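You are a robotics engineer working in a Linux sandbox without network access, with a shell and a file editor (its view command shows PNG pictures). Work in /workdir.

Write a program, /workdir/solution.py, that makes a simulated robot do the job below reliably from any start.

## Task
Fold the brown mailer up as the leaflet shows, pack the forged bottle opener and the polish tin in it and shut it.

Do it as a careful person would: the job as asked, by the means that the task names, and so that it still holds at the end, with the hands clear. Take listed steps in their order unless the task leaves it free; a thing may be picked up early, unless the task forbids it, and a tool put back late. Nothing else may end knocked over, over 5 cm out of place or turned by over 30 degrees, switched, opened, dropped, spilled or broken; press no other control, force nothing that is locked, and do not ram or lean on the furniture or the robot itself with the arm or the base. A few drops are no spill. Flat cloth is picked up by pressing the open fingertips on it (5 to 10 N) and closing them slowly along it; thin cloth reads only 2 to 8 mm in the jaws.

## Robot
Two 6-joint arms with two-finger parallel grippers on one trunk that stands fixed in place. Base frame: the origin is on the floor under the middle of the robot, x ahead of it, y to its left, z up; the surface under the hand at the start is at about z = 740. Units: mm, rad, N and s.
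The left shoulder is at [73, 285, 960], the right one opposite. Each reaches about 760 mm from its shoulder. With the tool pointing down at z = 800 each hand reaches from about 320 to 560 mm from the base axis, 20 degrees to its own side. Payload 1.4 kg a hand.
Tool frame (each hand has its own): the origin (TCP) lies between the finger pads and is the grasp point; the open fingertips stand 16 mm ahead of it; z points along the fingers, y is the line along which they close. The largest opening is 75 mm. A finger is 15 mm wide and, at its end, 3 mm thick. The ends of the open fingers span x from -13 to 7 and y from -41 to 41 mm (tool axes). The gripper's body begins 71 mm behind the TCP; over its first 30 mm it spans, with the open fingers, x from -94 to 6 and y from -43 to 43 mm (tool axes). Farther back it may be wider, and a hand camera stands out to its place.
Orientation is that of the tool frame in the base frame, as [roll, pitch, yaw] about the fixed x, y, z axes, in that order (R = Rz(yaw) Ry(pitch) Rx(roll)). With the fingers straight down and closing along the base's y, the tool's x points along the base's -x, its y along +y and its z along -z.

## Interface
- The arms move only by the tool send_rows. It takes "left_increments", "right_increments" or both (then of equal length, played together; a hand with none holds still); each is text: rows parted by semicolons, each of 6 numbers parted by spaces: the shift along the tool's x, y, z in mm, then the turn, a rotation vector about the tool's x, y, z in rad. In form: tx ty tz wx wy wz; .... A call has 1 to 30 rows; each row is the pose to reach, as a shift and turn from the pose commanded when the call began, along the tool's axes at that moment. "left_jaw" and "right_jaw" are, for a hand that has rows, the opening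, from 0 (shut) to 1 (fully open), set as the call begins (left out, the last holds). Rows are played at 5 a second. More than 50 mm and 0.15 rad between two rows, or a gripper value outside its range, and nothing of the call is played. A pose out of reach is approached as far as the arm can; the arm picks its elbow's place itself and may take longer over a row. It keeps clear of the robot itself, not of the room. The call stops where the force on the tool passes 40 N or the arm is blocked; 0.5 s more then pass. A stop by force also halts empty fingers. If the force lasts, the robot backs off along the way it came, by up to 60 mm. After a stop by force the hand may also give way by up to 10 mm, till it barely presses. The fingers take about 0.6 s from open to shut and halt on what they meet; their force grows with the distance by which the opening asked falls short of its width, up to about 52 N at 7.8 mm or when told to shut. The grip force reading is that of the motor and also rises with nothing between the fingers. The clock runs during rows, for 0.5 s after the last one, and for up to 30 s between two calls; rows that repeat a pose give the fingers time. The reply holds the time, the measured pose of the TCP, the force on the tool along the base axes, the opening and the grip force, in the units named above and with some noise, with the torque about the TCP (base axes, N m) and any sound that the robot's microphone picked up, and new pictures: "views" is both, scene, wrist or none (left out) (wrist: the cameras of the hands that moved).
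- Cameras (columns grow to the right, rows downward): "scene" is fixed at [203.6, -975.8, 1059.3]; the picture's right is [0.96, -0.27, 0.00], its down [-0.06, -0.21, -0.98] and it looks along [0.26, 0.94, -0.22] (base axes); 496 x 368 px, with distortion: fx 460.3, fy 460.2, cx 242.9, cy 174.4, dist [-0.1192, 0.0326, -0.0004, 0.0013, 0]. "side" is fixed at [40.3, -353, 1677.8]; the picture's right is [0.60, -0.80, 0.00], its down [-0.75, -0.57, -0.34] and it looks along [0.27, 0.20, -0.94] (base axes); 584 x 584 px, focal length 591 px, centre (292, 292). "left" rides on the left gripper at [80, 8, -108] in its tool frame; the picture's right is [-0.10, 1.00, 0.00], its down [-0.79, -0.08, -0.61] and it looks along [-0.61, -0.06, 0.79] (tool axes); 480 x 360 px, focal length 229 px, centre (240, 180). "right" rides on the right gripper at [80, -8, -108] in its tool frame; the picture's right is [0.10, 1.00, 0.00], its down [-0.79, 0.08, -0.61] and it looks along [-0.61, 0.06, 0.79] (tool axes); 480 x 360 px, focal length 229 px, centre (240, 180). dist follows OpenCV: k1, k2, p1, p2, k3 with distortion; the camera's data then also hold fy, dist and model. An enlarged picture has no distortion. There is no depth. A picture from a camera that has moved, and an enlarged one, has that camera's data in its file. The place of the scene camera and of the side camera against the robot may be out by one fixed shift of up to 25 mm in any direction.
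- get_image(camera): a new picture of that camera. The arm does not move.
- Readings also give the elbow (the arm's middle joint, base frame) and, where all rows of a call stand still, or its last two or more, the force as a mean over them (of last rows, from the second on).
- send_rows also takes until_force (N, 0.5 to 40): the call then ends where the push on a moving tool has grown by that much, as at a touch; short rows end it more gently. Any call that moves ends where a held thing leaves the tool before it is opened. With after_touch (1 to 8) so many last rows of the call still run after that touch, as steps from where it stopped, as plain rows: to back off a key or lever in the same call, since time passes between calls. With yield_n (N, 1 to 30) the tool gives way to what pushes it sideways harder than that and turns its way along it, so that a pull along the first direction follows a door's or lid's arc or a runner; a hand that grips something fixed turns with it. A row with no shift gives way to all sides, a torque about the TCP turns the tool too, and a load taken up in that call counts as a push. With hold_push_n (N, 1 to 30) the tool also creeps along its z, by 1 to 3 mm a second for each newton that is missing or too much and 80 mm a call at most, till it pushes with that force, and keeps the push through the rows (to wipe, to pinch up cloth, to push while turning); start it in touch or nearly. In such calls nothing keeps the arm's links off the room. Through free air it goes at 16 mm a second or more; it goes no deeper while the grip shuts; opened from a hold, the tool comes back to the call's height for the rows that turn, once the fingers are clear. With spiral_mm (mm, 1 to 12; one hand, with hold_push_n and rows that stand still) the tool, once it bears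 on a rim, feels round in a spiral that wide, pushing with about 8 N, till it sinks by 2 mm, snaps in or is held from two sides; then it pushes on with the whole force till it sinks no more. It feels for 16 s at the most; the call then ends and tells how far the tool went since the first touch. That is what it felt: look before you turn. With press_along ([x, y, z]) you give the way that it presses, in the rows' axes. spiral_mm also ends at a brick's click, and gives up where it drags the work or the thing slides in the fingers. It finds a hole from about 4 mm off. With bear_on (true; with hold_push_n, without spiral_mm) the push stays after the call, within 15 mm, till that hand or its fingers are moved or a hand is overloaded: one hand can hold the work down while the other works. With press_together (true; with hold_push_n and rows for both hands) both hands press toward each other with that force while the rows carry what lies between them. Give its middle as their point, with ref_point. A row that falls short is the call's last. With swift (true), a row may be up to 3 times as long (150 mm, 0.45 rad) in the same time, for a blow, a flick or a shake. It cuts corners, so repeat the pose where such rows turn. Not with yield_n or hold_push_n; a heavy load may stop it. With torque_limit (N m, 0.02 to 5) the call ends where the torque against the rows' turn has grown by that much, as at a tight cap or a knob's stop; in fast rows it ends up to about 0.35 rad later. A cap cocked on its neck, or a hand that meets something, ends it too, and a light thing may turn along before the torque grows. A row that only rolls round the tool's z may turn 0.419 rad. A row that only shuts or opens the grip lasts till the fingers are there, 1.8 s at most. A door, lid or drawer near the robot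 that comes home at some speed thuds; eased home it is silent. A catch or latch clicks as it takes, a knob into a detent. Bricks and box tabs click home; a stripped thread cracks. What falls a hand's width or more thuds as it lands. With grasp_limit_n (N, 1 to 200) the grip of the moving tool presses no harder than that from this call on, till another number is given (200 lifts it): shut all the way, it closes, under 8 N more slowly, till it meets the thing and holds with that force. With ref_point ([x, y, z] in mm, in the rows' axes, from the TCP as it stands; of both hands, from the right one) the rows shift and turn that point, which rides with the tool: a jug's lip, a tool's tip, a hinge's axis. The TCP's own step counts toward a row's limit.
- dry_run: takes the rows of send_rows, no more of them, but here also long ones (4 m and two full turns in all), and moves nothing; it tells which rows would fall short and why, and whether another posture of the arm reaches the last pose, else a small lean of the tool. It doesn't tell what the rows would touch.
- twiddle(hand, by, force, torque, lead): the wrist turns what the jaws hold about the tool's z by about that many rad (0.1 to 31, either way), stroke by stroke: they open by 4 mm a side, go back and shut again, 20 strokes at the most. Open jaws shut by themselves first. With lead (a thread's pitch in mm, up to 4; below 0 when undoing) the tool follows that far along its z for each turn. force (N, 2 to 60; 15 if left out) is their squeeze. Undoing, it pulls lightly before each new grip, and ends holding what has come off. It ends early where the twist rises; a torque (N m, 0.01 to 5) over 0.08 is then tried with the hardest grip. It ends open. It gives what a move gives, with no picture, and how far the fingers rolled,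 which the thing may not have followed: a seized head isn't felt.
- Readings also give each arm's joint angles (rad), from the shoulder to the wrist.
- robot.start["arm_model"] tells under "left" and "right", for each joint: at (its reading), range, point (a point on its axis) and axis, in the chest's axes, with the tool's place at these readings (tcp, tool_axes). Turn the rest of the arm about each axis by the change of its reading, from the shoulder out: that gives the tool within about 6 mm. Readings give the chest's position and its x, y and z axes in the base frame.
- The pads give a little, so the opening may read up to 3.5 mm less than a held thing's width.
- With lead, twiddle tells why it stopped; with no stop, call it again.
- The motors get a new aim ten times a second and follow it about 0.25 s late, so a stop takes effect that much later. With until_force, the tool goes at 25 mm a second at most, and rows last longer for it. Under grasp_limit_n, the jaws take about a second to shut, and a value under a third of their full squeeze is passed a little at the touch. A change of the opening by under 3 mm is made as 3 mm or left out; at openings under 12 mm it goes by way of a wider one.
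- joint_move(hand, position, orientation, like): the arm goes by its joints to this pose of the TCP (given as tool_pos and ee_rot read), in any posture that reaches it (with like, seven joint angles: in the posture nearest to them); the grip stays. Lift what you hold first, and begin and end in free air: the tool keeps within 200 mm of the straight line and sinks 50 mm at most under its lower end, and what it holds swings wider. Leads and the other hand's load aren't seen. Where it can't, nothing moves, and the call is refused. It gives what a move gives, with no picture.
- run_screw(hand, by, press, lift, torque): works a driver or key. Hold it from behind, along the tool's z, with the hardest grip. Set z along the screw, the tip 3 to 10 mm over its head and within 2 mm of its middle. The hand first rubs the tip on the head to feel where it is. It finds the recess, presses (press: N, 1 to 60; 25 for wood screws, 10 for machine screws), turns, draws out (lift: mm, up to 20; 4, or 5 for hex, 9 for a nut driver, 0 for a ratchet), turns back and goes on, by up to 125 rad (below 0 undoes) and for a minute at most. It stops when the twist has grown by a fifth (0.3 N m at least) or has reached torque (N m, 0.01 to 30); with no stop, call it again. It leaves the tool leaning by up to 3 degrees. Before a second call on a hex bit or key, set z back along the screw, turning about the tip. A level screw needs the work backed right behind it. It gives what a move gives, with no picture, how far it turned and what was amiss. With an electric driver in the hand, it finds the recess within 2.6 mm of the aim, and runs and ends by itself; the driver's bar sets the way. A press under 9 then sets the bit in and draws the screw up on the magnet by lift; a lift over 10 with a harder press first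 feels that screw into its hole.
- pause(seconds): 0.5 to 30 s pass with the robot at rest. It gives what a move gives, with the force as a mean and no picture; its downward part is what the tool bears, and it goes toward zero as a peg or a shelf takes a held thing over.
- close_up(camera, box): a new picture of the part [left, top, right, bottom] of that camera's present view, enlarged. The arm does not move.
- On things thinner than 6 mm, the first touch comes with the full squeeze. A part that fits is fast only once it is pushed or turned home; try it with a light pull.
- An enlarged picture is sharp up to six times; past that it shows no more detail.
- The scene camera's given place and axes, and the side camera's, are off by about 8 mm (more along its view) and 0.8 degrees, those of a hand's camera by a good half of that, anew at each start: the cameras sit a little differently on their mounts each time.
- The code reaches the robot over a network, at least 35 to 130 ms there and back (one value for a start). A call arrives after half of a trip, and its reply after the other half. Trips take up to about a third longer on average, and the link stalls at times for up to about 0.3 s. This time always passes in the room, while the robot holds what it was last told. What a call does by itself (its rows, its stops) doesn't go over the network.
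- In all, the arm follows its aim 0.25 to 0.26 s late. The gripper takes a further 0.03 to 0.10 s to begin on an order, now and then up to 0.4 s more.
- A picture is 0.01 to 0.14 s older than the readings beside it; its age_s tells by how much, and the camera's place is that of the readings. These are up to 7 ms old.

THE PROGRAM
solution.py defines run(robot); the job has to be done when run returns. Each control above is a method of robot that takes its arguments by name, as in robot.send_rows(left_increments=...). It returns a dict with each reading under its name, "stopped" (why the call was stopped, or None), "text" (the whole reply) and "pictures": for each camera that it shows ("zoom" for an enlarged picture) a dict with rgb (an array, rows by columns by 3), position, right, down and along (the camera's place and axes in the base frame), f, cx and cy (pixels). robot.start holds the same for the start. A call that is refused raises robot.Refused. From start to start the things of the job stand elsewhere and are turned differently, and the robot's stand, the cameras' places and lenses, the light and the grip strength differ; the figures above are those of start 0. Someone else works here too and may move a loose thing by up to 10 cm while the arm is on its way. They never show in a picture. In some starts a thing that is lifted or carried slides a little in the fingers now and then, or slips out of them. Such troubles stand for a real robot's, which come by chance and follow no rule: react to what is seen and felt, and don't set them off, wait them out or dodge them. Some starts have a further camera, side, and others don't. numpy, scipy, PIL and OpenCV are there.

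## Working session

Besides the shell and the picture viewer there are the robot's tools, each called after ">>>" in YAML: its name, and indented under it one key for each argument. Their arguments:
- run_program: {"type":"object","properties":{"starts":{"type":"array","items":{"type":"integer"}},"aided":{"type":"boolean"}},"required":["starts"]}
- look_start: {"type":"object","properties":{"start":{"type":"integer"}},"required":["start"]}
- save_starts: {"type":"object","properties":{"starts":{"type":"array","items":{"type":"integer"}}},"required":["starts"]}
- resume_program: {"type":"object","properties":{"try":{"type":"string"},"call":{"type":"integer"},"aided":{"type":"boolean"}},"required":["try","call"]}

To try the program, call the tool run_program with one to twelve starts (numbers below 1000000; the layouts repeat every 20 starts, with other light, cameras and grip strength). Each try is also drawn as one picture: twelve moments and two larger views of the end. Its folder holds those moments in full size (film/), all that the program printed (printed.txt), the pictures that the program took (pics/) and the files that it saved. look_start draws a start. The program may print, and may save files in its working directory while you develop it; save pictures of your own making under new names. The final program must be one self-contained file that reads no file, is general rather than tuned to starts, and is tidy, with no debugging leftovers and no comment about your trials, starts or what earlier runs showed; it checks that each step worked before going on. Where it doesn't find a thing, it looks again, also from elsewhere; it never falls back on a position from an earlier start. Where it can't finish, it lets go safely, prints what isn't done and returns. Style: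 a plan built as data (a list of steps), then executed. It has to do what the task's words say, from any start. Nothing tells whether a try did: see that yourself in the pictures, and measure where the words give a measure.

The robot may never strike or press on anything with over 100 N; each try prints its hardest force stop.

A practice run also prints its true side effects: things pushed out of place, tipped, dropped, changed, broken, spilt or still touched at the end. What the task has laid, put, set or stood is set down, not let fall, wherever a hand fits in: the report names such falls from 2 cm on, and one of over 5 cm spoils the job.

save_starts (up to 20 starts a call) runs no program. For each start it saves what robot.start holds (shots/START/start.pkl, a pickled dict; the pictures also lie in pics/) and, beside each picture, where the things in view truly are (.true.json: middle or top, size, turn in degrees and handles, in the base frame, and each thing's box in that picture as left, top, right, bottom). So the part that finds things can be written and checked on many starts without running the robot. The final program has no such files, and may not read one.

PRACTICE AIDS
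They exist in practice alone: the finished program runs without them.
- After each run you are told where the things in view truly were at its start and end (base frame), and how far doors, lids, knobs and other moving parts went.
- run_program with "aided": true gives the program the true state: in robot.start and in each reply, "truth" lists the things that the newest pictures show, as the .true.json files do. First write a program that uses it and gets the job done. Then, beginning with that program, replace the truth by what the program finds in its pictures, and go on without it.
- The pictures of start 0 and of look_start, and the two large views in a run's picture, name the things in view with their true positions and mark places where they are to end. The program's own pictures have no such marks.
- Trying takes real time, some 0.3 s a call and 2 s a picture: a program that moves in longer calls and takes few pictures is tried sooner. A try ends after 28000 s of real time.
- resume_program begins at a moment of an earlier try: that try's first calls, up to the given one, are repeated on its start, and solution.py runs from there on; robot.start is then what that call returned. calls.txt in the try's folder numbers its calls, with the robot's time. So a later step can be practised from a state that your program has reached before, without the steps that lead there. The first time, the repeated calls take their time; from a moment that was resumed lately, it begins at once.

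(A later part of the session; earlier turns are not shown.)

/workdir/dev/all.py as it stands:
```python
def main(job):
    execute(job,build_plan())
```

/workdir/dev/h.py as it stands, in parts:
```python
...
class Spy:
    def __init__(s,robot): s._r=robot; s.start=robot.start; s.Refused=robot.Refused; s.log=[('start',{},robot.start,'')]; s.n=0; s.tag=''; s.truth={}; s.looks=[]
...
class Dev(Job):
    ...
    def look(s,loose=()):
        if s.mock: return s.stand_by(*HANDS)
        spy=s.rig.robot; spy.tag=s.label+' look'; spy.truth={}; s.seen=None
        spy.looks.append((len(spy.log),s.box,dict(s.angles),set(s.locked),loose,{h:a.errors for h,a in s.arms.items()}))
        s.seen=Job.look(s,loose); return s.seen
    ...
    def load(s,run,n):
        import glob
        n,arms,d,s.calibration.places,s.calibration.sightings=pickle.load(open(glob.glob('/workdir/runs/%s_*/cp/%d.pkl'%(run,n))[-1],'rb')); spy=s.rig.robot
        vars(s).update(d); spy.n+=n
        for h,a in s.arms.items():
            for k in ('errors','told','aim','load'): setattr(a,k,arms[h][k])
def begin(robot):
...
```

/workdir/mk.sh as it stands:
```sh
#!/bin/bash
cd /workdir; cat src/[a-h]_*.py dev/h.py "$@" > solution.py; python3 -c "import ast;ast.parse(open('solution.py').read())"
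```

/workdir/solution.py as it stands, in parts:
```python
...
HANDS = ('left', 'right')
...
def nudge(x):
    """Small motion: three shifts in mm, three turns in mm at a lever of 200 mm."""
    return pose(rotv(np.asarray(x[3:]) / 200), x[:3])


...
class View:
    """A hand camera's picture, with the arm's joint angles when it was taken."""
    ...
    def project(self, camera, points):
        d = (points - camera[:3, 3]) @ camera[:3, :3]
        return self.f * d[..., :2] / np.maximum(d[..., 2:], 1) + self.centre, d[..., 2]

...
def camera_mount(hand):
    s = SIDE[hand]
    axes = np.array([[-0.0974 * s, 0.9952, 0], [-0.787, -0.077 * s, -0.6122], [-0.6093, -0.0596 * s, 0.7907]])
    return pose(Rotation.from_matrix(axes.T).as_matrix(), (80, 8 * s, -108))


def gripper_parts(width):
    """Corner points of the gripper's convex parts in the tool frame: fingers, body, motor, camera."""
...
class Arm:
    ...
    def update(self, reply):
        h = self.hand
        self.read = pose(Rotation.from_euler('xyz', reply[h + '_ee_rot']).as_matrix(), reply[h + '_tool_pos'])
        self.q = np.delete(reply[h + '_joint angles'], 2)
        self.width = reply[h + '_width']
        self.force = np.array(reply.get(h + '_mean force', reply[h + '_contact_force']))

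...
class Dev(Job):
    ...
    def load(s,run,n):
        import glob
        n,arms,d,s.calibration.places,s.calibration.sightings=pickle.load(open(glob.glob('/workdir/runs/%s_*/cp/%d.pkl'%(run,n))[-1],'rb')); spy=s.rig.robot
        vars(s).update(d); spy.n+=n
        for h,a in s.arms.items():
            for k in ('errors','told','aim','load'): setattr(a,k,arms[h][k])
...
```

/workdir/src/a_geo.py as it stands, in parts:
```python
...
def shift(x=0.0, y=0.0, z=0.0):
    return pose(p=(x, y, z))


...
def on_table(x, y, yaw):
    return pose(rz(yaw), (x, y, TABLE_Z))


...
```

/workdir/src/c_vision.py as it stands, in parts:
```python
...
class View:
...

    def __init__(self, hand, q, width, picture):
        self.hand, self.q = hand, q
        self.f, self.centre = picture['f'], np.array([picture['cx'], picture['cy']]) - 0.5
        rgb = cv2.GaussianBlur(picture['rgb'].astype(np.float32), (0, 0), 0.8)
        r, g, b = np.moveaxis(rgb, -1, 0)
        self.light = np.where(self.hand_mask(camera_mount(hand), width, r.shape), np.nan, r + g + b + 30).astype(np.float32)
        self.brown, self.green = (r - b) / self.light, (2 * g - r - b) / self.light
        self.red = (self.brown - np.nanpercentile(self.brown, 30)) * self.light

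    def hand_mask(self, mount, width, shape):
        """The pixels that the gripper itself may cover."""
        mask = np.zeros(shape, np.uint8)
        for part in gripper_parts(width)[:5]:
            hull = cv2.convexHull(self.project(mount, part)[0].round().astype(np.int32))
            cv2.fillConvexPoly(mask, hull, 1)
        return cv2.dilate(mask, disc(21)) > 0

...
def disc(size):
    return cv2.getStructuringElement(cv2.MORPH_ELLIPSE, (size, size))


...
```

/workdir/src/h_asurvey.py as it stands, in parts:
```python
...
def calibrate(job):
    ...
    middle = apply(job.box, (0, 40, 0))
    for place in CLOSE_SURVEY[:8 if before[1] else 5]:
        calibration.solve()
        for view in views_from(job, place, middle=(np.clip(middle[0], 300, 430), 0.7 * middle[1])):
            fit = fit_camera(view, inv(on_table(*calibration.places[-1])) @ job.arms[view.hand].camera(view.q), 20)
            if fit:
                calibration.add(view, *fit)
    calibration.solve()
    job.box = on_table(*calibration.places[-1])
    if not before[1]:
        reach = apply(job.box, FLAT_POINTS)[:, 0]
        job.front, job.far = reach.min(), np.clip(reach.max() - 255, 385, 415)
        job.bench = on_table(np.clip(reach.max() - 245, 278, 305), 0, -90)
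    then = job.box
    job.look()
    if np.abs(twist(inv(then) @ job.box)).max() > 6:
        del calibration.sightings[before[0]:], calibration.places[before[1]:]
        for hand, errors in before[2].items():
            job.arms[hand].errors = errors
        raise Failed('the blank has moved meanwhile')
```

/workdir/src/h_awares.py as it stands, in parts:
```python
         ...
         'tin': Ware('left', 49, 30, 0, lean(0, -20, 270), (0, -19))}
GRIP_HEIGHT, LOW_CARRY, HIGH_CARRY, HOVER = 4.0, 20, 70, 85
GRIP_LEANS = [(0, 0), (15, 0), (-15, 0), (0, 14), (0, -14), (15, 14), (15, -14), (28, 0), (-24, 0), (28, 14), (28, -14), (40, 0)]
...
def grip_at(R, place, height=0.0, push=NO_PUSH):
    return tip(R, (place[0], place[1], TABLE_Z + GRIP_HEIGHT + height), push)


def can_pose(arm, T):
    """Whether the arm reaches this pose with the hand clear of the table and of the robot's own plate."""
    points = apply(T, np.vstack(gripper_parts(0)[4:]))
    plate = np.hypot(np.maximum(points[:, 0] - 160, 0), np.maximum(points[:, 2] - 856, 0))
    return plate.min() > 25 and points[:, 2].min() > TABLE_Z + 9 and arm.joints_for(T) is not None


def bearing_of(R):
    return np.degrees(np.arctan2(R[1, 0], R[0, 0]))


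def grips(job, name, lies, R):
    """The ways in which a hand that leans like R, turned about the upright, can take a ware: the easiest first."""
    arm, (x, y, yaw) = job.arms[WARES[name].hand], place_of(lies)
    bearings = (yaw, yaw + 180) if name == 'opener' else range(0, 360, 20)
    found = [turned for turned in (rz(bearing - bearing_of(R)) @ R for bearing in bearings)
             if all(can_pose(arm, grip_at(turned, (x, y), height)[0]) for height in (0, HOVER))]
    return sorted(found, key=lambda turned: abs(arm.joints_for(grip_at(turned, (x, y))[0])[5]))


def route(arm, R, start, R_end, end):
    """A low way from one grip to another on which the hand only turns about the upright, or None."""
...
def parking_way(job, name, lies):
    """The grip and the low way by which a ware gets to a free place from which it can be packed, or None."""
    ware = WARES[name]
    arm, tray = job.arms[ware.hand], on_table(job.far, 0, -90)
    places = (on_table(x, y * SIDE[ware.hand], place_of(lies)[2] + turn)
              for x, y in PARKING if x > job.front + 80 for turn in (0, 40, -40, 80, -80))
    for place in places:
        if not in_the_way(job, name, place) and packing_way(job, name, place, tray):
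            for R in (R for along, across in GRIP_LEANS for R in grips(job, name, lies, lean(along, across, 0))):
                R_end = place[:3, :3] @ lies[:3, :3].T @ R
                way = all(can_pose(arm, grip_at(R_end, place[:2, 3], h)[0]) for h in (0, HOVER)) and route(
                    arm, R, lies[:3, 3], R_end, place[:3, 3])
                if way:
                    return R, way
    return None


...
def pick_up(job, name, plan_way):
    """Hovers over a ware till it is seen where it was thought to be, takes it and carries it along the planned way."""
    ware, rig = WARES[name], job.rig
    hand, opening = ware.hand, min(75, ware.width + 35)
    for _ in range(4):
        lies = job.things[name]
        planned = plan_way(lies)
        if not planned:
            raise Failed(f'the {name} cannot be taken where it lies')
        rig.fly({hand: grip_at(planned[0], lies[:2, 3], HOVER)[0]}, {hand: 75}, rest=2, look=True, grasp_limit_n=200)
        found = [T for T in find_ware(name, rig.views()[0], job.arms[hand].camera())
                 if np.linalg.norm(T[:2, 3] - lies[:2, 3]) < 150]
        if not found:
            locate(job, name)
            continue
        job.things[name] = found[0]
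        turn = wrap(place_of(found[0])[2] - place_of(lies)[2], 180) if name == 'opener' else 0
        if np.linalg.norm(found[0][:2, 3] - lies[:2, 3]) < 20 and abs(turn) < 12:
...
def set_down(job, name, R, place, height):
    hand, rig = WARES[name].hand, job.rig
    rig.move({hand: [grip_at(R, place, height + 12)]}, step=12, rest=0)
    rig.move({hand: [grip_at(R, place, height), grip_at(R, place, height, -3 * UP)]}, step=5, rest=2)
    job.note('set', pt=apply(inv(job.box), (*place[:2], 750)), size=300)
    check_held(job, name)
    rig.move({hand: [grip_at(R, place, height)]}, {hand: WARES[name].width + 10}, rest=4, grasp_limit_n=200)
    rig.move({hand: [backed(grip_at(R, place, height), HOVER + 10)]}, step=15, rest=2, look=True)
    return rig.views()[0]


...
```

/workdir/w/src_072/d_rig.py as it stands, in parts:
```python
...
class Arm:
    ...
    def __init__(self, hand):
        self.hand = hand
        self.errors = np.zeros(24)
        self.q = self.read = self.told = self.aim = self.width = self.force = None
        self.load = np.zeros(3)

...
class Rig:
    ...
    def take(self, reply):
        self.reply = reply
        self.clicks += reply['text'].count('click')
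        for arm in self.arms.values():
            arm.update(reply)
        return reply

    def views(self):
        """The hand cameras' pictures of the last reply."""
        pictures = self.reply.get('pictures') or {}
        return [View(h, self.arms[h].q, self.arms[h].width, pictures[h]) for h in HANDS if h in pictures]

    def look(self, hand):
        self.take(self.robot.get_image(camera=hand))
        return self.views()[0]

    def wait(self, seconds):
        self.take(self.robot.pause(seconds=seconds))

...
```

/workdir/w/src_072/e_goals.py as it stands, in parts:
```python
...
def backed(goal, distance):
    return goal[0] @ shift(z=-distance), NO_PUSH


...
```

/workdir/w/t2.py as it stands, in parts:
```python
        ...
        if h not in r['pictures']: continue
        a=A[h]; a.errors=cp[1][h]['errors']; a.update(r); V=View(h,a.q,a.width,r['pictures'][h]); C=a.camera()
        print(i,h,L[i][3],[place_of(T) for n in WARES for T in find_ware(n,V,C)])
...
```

View /workdir/w/o.png

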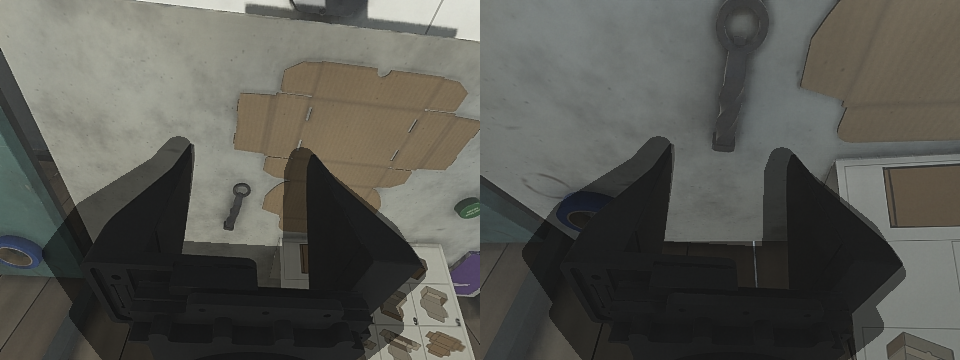

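```bash
cd /workdir && cat > w/t3.py <<'E'
import runpy,pickle,sys,glob,time,numpy as np,cv2
G=runpy.run_path('/workdir/solution.py'); globals().update({k:v for k,v in G.items() if not k.startswith('__')})
ims=[]
for run,i,cpn in (('073',8,None),('072',-3,'shut.pkl')):
    d=glob.glob('/workdir/runs/%s*'%run)[0]; L=pickle.load(open(d+'/log.pkl','rb'))
    cp=pickle.load(open(d+'/'+cpn if cpn else sorted(glob.glob(d+'/cp/*'))[0],'rb')); row=[]
    r=[x[2] for x in L if len(x[2].get('pictures') or {})==2 and 'left' in x[2]['pictures']][-1]
    for h in HANDS:
        e=cp[1][h]['errors']; print(h,e[:6],e[6:12]); w=r[h+'_width']; V=View(h,None,w,r['pictures'][h]); im=cv2.resize(r['pictures'][h]['rgb'][120:300,110:380,::-1],None,fx=2.5,fy=2.5,interpolation=cv2.INTER_CUBIC); im=cv2.convertScaleAbs(im,alpha=1.6)
        for M,col in ((camera_mount(h),(0,0,255)),(camera_mount(h)@nudge(e[:6]),(0,255,0))):
            for part in gripper_parts(w)[:4]:
                cv2.polylines(im,[cv2.convexHull((((V.project(M,part)[0]-(110,120))+.5)*2.5-.5).round().astype(np.int32))],True,col,1)
        row.append(im)
    ims.append(np.hstack(row))
cv2.imwrite('w/o.png',np.vstack(ims))
E
python3 w/t3.py
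```

```text
left [-0.5 -0.6  3.8  0.4 -0.  -0. ] [ 0.5 -0.4 -0.2 -0.2  0.9  0.2]
right [-7.6  1.9 -0.8 -0.6 -0.8  0.5] [ 0.3 -0.2  0.1  1.1  1.5  2.9]
left [-0.6 -0.8 -1.7  0.6  0.3  1.1] [ 0.2 -0.3 -0.1  0.2  1.7 -3.9]
right [ 1.9 -2.8  0.9  0.9  0.6  0.2] [-0.1 -0.1 -0.4  2.  -2.6 -0.5]
```

View /workdir/w/o.png

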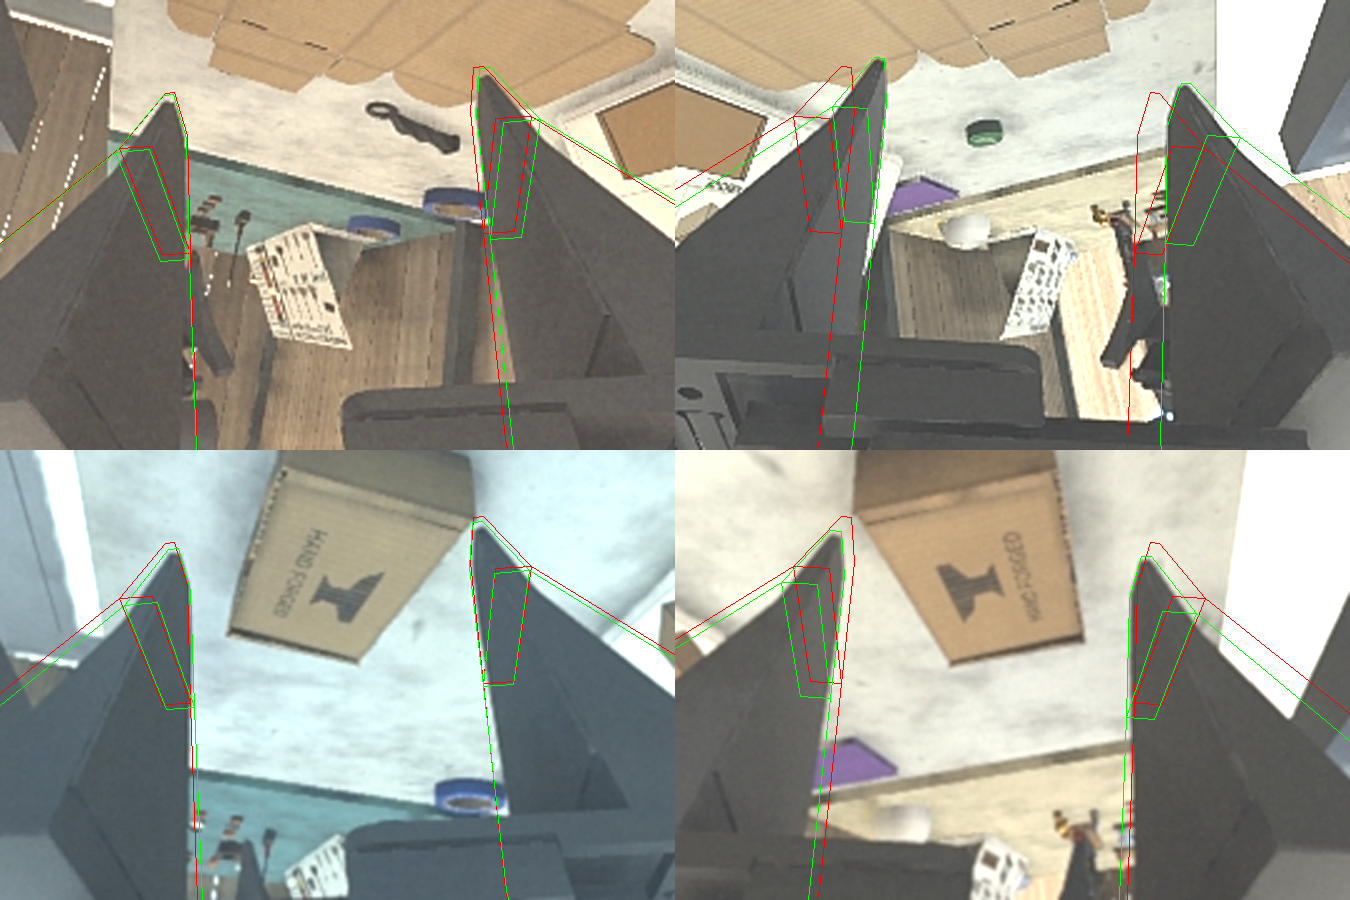

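```bash
cd /workdir && python3 - <<'E'
s=open('src/c_vision.py').read()
s=s.replace('''    def __init__(self, hand, q, width, picture):
        self.hand, self.q = hand, q
''','''    def __init__(self, arm, picture):
        self.hand, self.q = arm.hand, arm.q
''')
s=s.replace("self.hand_mask(camera_mount(hand), width, r.shape)","self.hand_mask(arm, r.shape)")
s=s.replace("def hand_mask(self, mount, width, shape):","def hand_mask(self, arm, shape):")
s=s.replace("        mask = np.zeros(shape, np.uint8)\n        for part in gripper_parts(width)[:5]:","        mask, mount = np.zeros(shape, np.uint8), camera_mount(arm.hand) @ nudge(arm.errors[:6])\n        for part in gripper_parts(arm.width)[:5]:")
s=s.replace("cv2.dilate(mask, disc(21))","cv2.dilate(mask, disc(13 if arm.calibrated else 35))")
open('src/c_vision.py','w').write(s)
s=open('src/d_rig.py').read()
s=s.replace("        self.errors = np.zeros(24)\n","        self.errors, self.calibrated = np.zeros(24), False\n")
s=s.replace("[View(h, self.arms[h].q, self.arms[h].width, pictures[h]) for h in HANDS if h in pictures]","[View(self.arms[h], pictures[h]) for h in HANDS if h in pictures]")
a=s.index("    def look(self, hand):"); b=s.index("    def wait(")
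s=s[:a]+s[b:]
open('src/d_rig.py','w').write(s)
s=open('src/h_asurvey.py').read()
s=s.replace("    job.box = on_table(*calibration.places[-1])\n","    job.box = on_table(*calibration.places[-1])\n    for arm in job.arms.values():\n        arm.calibrated = True\n")
open('src/h_asurvey.py','w').write(s)
s=open('src/h_awares.py').read()
s=s.replace("""def can_pose(arm, T):""","""def hover(R, place):
    \"\"\"Where the hand's camera sees the whole of a ware that it is about to take.\"\"\"
    return shift(z=35) @ grip_at(R, place)[0] @ shift(x=15, z=-65)


def can_pose(arm, T):""")
s=s.replace("if all(can_pose(arm, grip_at(turned, (x, y), height)[0]) for height in (0, HOVER))]","if can_take(arm, turned, (x, y))]")
s=s.replace("def bearing_of(R):","""def can_take(arm, R, place):
    return all(can_pose(arm, T) for T in (grip_at(R, place)[0], grip_at(R, place, 35)[0], hover(R, place)))


def bearing_of(R):""")
s=s.replace("""                way = all(can_pose(arm, grip_at(R_end, place[:2, 3], h)[0]) for h in (0, HOVER)) and route(
                    arm, R, lies[:3, 3], R_end, place[:3, 3])
""","""                way = can_take(arm, R_end, place[:2, 3]) and route(arm, R, lies[:3, 3], R_end, place[:3, 3])
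""")
s=s.replace("grip_at(planned[0], lies[:2, 3], HOVER)[0]","hover(planned[0], lies[:2, 3])")
s=s.replace("[backed(grip_at(R, place, height), HOVER + 10)]}, step=15","[backed(grip_at(R, place, height), 35), shift(z=height) @ hover(R, place)]}, step=15")
s=s.replace("GRIP_HEIGHT, LOW_CARRY, HIGH_CARRY, HOVER = 4.0, 20, 70, 85","GRIP_HEIGHT, LOW_CARRY, HIGH_CARRY = 4.0, 20, 70")
open('src/h_awares.py','w').write(s)
s=open('dev/h.py').read()
s=s.replace("for k in ('errors','told','aim','load'): setattr","for k in ('errors','told','aim','load','calibrated'): setattr")
open('dev/h.py','w').write(s)
s=open('w/t2.py').read().replace("a.update(r); V=View(h,a.q,a.width,r['pictures'][h])","a.calibrated=True; a.update(r); V=View(a,r['pictures'][h])")
open('w/t2.py','w').write(s)
E
./mk.sh dev/all.py
```

```text
(no output)
```

>>> run_program:
  starts: [3,6,14]
  aided: true

```text
start 3: the program ran to its end; ended at 810 s after 285 calls; force stops 1, the hardest at 40 N; side effects: none; picture: runs/074_start3/film.png
truly, at the start (base frame, mm): brown mailer middle [386.0, -96.0, 741.0], turned -91.0 degrees; forged bottle opener middle [577.0, -291.0, 750.0], turned 169.0 degrees; brown mailer inside top [390.0, -97.0, 743.0], turned -91.0 degrees; polish tin middle [527.0, 222.0, 750.0], turned 143.0 degrees; brown mailer right inner wall middle [382.0, -281.0, 741.0], turned to 0.0 degrees (shut 90.0, open 0.0); brown mailer right wall top middle [383.0, -251.0, 741.0], turned to 0.0 degrees (shut 90.0, open 0.0); brown mailer right front ear middle [302.0, -215.0, 741.0], turned to -0.0 degrees (shut 90.0, open 0.0); brown mailer right outer wall middle [384.0, -221.0, 741.0], turned to -0.0 degrees (shut 90.0, open 0.0); brown mailer left inner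 wall middle [389.0, 88.0, 741.0], turned to 0.0 degrees (shut 90.0, open 0.0)
truly, at the end (base frame, mm): brown mailer middle [437.0, 3.0, 742.0], turned -102.0 degrees; forged bottle opener middle [577.0, -291.0, 750.0], turned 169.0 degrees; brown mailer inside top [441.0, 3.0, 743.0], turned -102.0 degrees; polish tin middle [390.0, 374.0, 750.0], turned 143.0 degrees; brown mailer right inner wall middle [401.0, -169.0, 762.0], turned to 30.7 degrees (shut 90.0, open 0.0); brown mailer right lid wing middle [549.0, -128.0, 816.0], turned to 0.1 degrees (shut 90.0, open 0.0); brown mailer left inner wall middle [473.0, 177.0, 761.0], turned to 24.2 degrees (shut 90.0, open 0.0); brown mailer left front ear middle [389.0, 130.0, 766.0], turned to -39.2 degrees (shut 90.0, open 0.0); brown mailer right back ear middle [475.0, -102.0, 777.0], turned to 89.6 degrees (shut 90.0, open 0.0); brown mailer right wall top middle [406.0, -148.0, 742.0], turned to 14.1 degrees (shut 90.0, open 0.0); brown mailer left wall top middle [469.0, 155.0, 743.0], turned to 18.2 degrees (shut 90.0, open 0.0); brown mailer right outer wall middle [412.0, -119.0, 742.0], turned to -0.0 degrees (shut 90.0, open 0.0); brown mailer left outer wall middle [463.0, 126.0, 742.0], turned to -0.0 degrees (shut 90.0, open 0.0); brown mailer right front ear middle [342.0, -93.0, 766.0], turned to -39.2 degrees (shut 90.0, open 0.0); brown mailer left back ear middle [513.0, 84.0, 777.0], turned to 90.4 degrees (shut 90.0, open 0.0); brown mailer left lid wing middle [593.0, 80.0, 816.0], turned to 0.2 degrees (shut 90.0, open 0.0)
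truly, parts that move: brown mailer right inner wall turns from 90 (shut) to 0 (open) degrees: 0 at the start, 0 to 66.6 on the way, 30.7 at the end; brown mailer right wall top turns from 90 (shut) to 0 (open) degrees: 0 at the start, -0.2 to 35.4 on the way, 14.1 at the end; brown mailer right front ear turns from 90 (shut) to 0 (open) degrees: -0 at the start, -69.5 to 0.2 on the way, -39.2 at the end; brown mailer right outer wall turns from 90 (shut) to 0 (open) degrees: -0 at the start, -0.2 to 2.5 on the way, -0 at the end; brown mailer left inner wall turns from 90 (shut) to 0 (open) degrees: 0 at the start, -0.5 to 50.5 on the way, 24.2 at the end; brown mailer front wall turns from 90 (shut) to 0 (open) degrees: 0 at the start, 0 to 158 on the way, 86.8 at the end; brown mailer right back ear turns from 90 (shut) to 0 (open) degrees: 0 at the start, 0 to 157.5 on the way, 89.6 at the end; brown mailer left wall top turns from 90 (shut) to 0 (open) degrees: 0 at the start, -0.2 to 44 on the way, 18.2 at the end
While letting go: left hand out of reach, approached as far as the arm can: row 1 (row 1: the arm would meet the other arm; short by 11.0 mm and 0.0 rad)
While letting go: left hand out of reach, approached as far as the arm can: row 2 (row 2: the arm would meet the other arm; short by 11.0 mm and 0.0 rad)
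While letting go: the right hand does not reach [359. -68. 986.]

start 6: the program ran to its end; ended at 829 s after 295 calls; force stops 0; side effects: none; picture: runs/074_start6/film.png
truly, at the start (base frame, mm): brown mailer middle [508.0, 122.0, 741.0], turned 79.0 degrees; forged bottle opener middle [523.0, -261.0, 750.0], turned -133.0 degrees; brown mailer inside top [504.0, 123.0, 743.0], turned 79.0 degrees; polish tin middle [617.0, 431.0, 750.0], turned -136.0 degrees; brown mailer right lid wing middle [366.0, 258.0, 741.0], turned to 0.0 degrees (shut 90.0, open 0.0); brown mailer right back ear middle [451.0, 255.0, 741.0], turned to 0.0 degrees (shut 90.0, open 0.0); brown mailer right inner wall middle [544.0, 303.0, 741.0], turned to 0.0 degrees (shut 90.0, open 0.0); brown mailer right wall top middle [538.0, 274.0, 741.0], turned to 0.0 degrees (shut 90.0, open 0.0)
truly, at the end (base frame, mm): brown mailer middle [426.0, 8.0, 742.0], turned -104.0 degrees; forged bottle opener middle [384.0, -378.0, 750.0], turned -132.0 degrees; brown mailer inside top [430.0, 7.0, 743.0], turned -104.0 degrees; polish tin middle [617.0, 431.0, 750.0], turned -136.0 degrees; brown mailer right front ear middle [331.0, -89.0, 767.0], turned to -27.4 degrees (shut 90.0, open 0.0); brown mailer right inner wall middle [383.0, -163.0, 761.0], turned to 27.3 degrees (shut 90.0, open 0.0); brown mailer left front ear middle [417.0, 106.0, 767.0], turned to 95.0 degrees (shut 90.0, open 0.0); brown mailer right wall top middle [388.0, -142.0, 742.0], turned to 15.2 degrees (shut 90.0, open 0.0); brown mailer right outer wall middle [396.0, -113.0, 741.0], turned to -0.0 degrees (shut 90.0, open 0.0); brown mailer right back ear middle [460.0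, -98.0, 777.0], turned to 89.3 degrees (shut 90.0, open 0.0); brown mailer front wall middle [371.0, 22.0, 768.0], turned to 89.5 degrees (shut 90.0, open 0.0); brown mailer left inner wall middle [468.0, 180.0, 761.0], turned to 31.2 degrees (shut 90.0, open 0.0); brown mailer left wall top middle [463.0, 159.0, 742.0], turned to 13.0 degrees (shut 90.0, open 0.0); brown mailer right lid wing middle [534.0, -128.0, 814.0], turned to 0.2 degrees (shut 90.0, open 0.0); brown mailer left outer wall middle [456.0, 130.0, 741.0], turned to -0.0 degrees (shut 90.0, open 0.0); brown mailer left back ear middle [506.0, 87.0, 777.0], turned to 89.5 degrees (shut 90.0, open 0.0)
truly, parts that move: brown mailer right lid wing turns from 90 (shut) to 0 (open) degrees: 0 at the start, 0 to 0.3 on the way, 0.2 at the end; brown mailer right back ear turns from 90 (shut) to 0 (open) degrees: 0 at the start, -0.1 to 153.9 on the way, 89.3 at the end; brown mailer right inner wall turns from 90 (shut) to 0 (open) degrees: 0 at the start, -0.7 to 55.7 on the way, 27.3 at the end; brown mailer right wall top turns from 90 (shut) to 0 (open) degrees: 0 at the start, -0.2 to 37.9 on the way, 15.2 at the end; brown mailer tuck flap turns from 90 (shut) to 0 (open) degrees: -0 at the start, -0.1 to 0.3 on the way, 0.1 at the end; brown mailer lid turns from 90 (shut) to 0 (open) degrees: -0 at the start, -0.3 to 0.2 on the way, -0.2 at the end; brown mailer back wall turns from 90 (shut) to 0 (open) degrees: -0 at the start, -0 to 60.3 on the way, 41.8 at the end; brown mailer left lid wing turns from 90 (shut) to 0 (open) degrees: 0 at the start, 0 to 0.3 on the way, 0.2 at the end
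While letting go: right hand out of reach, approached as far as the arm can: row 6 (row 6: the arm would meet the other arm; short by 12.0 mm and 0.0 rad)
While letting go: right hand out of reach, approached as far as the arm can: row 1 (row 1: the arm would meet the other arm; short by 7.0 mm and 0.0 rad)

start 14: the program ran to its end; ended at 569 s after 236 calls; force stops 4, the hardest at 40 N; side effects: none; picture: runs/074_start14/film.png
truly, at the start (base frame, mm): brown mailer middle [334.0, -61.0, 741.0], turned -73.0 degrees; forged bottle opener middle [376.0, -364.0, 750.0], turned -136.0 degrees; brown mailer inside top [337.0, -60.0, 743.0], turned -73.0 degrees; polish tin middle [304.0, 308.0, 750.0], turned 63.0 degrees; brown mailer right wall top middle [380.0, -209.0, 741.0], turned to 0.0 degrees (shut 90.0, open 0.0); brown mailer right front ear middle [291.0, -199.0, 741.0], turned to -0.0 degrees (shut 90.0, open 0.0); brown mailer left inner wall middle [278.0, 115.0, 741.0], turned to 0.0 degrees (shut 90.0, open 0.0); brown mailer left wall top middle [287.0, 87.0, 741.0], turned to 0.0 degrees (shut 90.0, open 0.0); brown mailer right outer wall middle [371.0, -180.0, 741.0], turned to -0.0 degrees (shut 90.0, open 0.0); brown mailer right inner wall middle [389.0, -237.0, 741.0], turned to 0.0 degrees (shut 90.0, open 0.0); brown mailer left outer wall middle [296.0, 58.0, 741.0], turned to -0.0 degrees (shut 90.0, open 0.0); brown mailer left back ear middle [376.0, 78.0, 741.0], turned to 0.0 degrees (shut 90.0, open 0.0); brown mailer right back ear middle [447.0, -151.0, 741.0], turned to 0.0 degrees (shut 90.0, open 0.0); brown mailer left front ear middle [220.0, 29.0, 741.0], turned to -0.0 degrees (shut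 90.0, open 0.0); brown mailer left lid wing middle [460.0, 90.0, 741.0], turned to 0.0 degrees (shut 90.0, open 0.0); brown mailer front wall middle [255.0, -86.0, 741.0], turned to 0.0 degrees (shut 90.0, open 0.0)
truly, at the end (base frame, mm): brown mailer middle [438.0, -18.0, 741.0], turned -98.0 degrees; forged bottle opener middle [376.0, -364.0, 750.0], turned -136.0 degrees; brown mailer inside top [442.0, -18.0, 743.0], turned -98.0 degrees; polish tin middle [304.0, 308.0, 750.0], turned 63.0 degrees; brown mailer right inner wall middle [415.0, -193.0, 762.0], turned to 19.9 degrees (shut 90.0, open 0.0); brown mailer left inner wall middle [461.0, 159.0, 761.0], turned to 21.0 degrees (shut 90.0, open 0.0); brown mailer left front ear middle [378.0, 111.0, 757.0], turned to 0.2 degrees (shut 90.0, open 0.0); brown mailer right wall top middle [417.0, -171.0, 743.0], turned to 21.0 degrees (shut 90.0, open 0.0); brown mailer right front ear middle [347.0, -126.0, 757.0], turned to 0.7 degrees (shut 90.0, open 0.0); brown mailer right outer wall middle [421.0, -141.0, 742.0], turned to 0.4 degrees (shut 90.0, open 0.0); brown mailer left wall top middle [458.0, 136.0, 743.0], turned to 18.8 degrees (shut 90.0, open 0.0); brown mailer right back ear middle [484.0, -119.0, 777.0], turned to 91.5 degrees (shut 90.0, open 0.0); brown mailer left outer wall middle [454.0, 106.0, 742.0], turned to 0.1 degrees (shut 90.0, open 0.0); brown mailer right lid wing middle [561.0, -141.0, 814.0], turned to 0.3 degrees (shut 90.0, open 0.0); brown mailer left back ear middle [509.0, 69.0, 777.0], turned to 89.6 degrees (shut 90.0, open 0.0); brown mailer left lid wing middle [589.0, 70.0, 814.0], turned to 0.3 degrees (shut 90.0, open 0.0)
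truly, parts that move: brown mailer right wall top turns from 90 (shut) to 0 (open) degrees: 0 at the start, -0.2 to 48.6 on the way, 21 at the end; brown mailer right front ear turns from 90 (shut) to 0 (open) degrees: -0 at the start, -0 to 0.8 on the way, 0.7 at the end; brown mailer left inner wall turns from 90 (shut) to 0 (open) degrees: 0 at the start, -0.8 to 45.3 on the way, 21 at the end; brown mailer left wall top turns from 90 (shut) to 0 (open) degrees: 0 at the start, -0.1 to 45.5 on the way, 18.8 at the end; brown mailer right outer wall turns from 90 (shut) to 0 (open) degrees: -0 at the start, -0.2 to 1.9 on the way, 0.4 at the end; brown mailer right inner wall turns from 90 (shut) to 0 (open) degrees: 0 at the start, -0.2 to 42.5 on the way, 19.9 at the end; brown mailer left outer wall turns from 90 (shut) to 0 (open) degrees: -0 at the start, -0.2 to 0.9 on the way, 0.1 at the end; brown mailer left back ear turns from 90 (shut) to 0 (open) degrees: 0 at the start, 0 to 154.8 on the way, 89.6 at the end
While letting go: left hand out of reach, approached as far as the arm can: row 1 (row 1: the arm would meet the other arm; short by 11.0 mm and 0.0 rad)
While letting go: right hand out of reach, approached as far as the arm can: row 1 (row 1: the arm would meet the other arm; short by 9.0 mm and 0.0 rad)
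While letting go: left hand out of reach, approached as far as the arm can: row 1 (row 1: the arm would meet the other arm; short by 11.0 mm and 0.0 rad)
```

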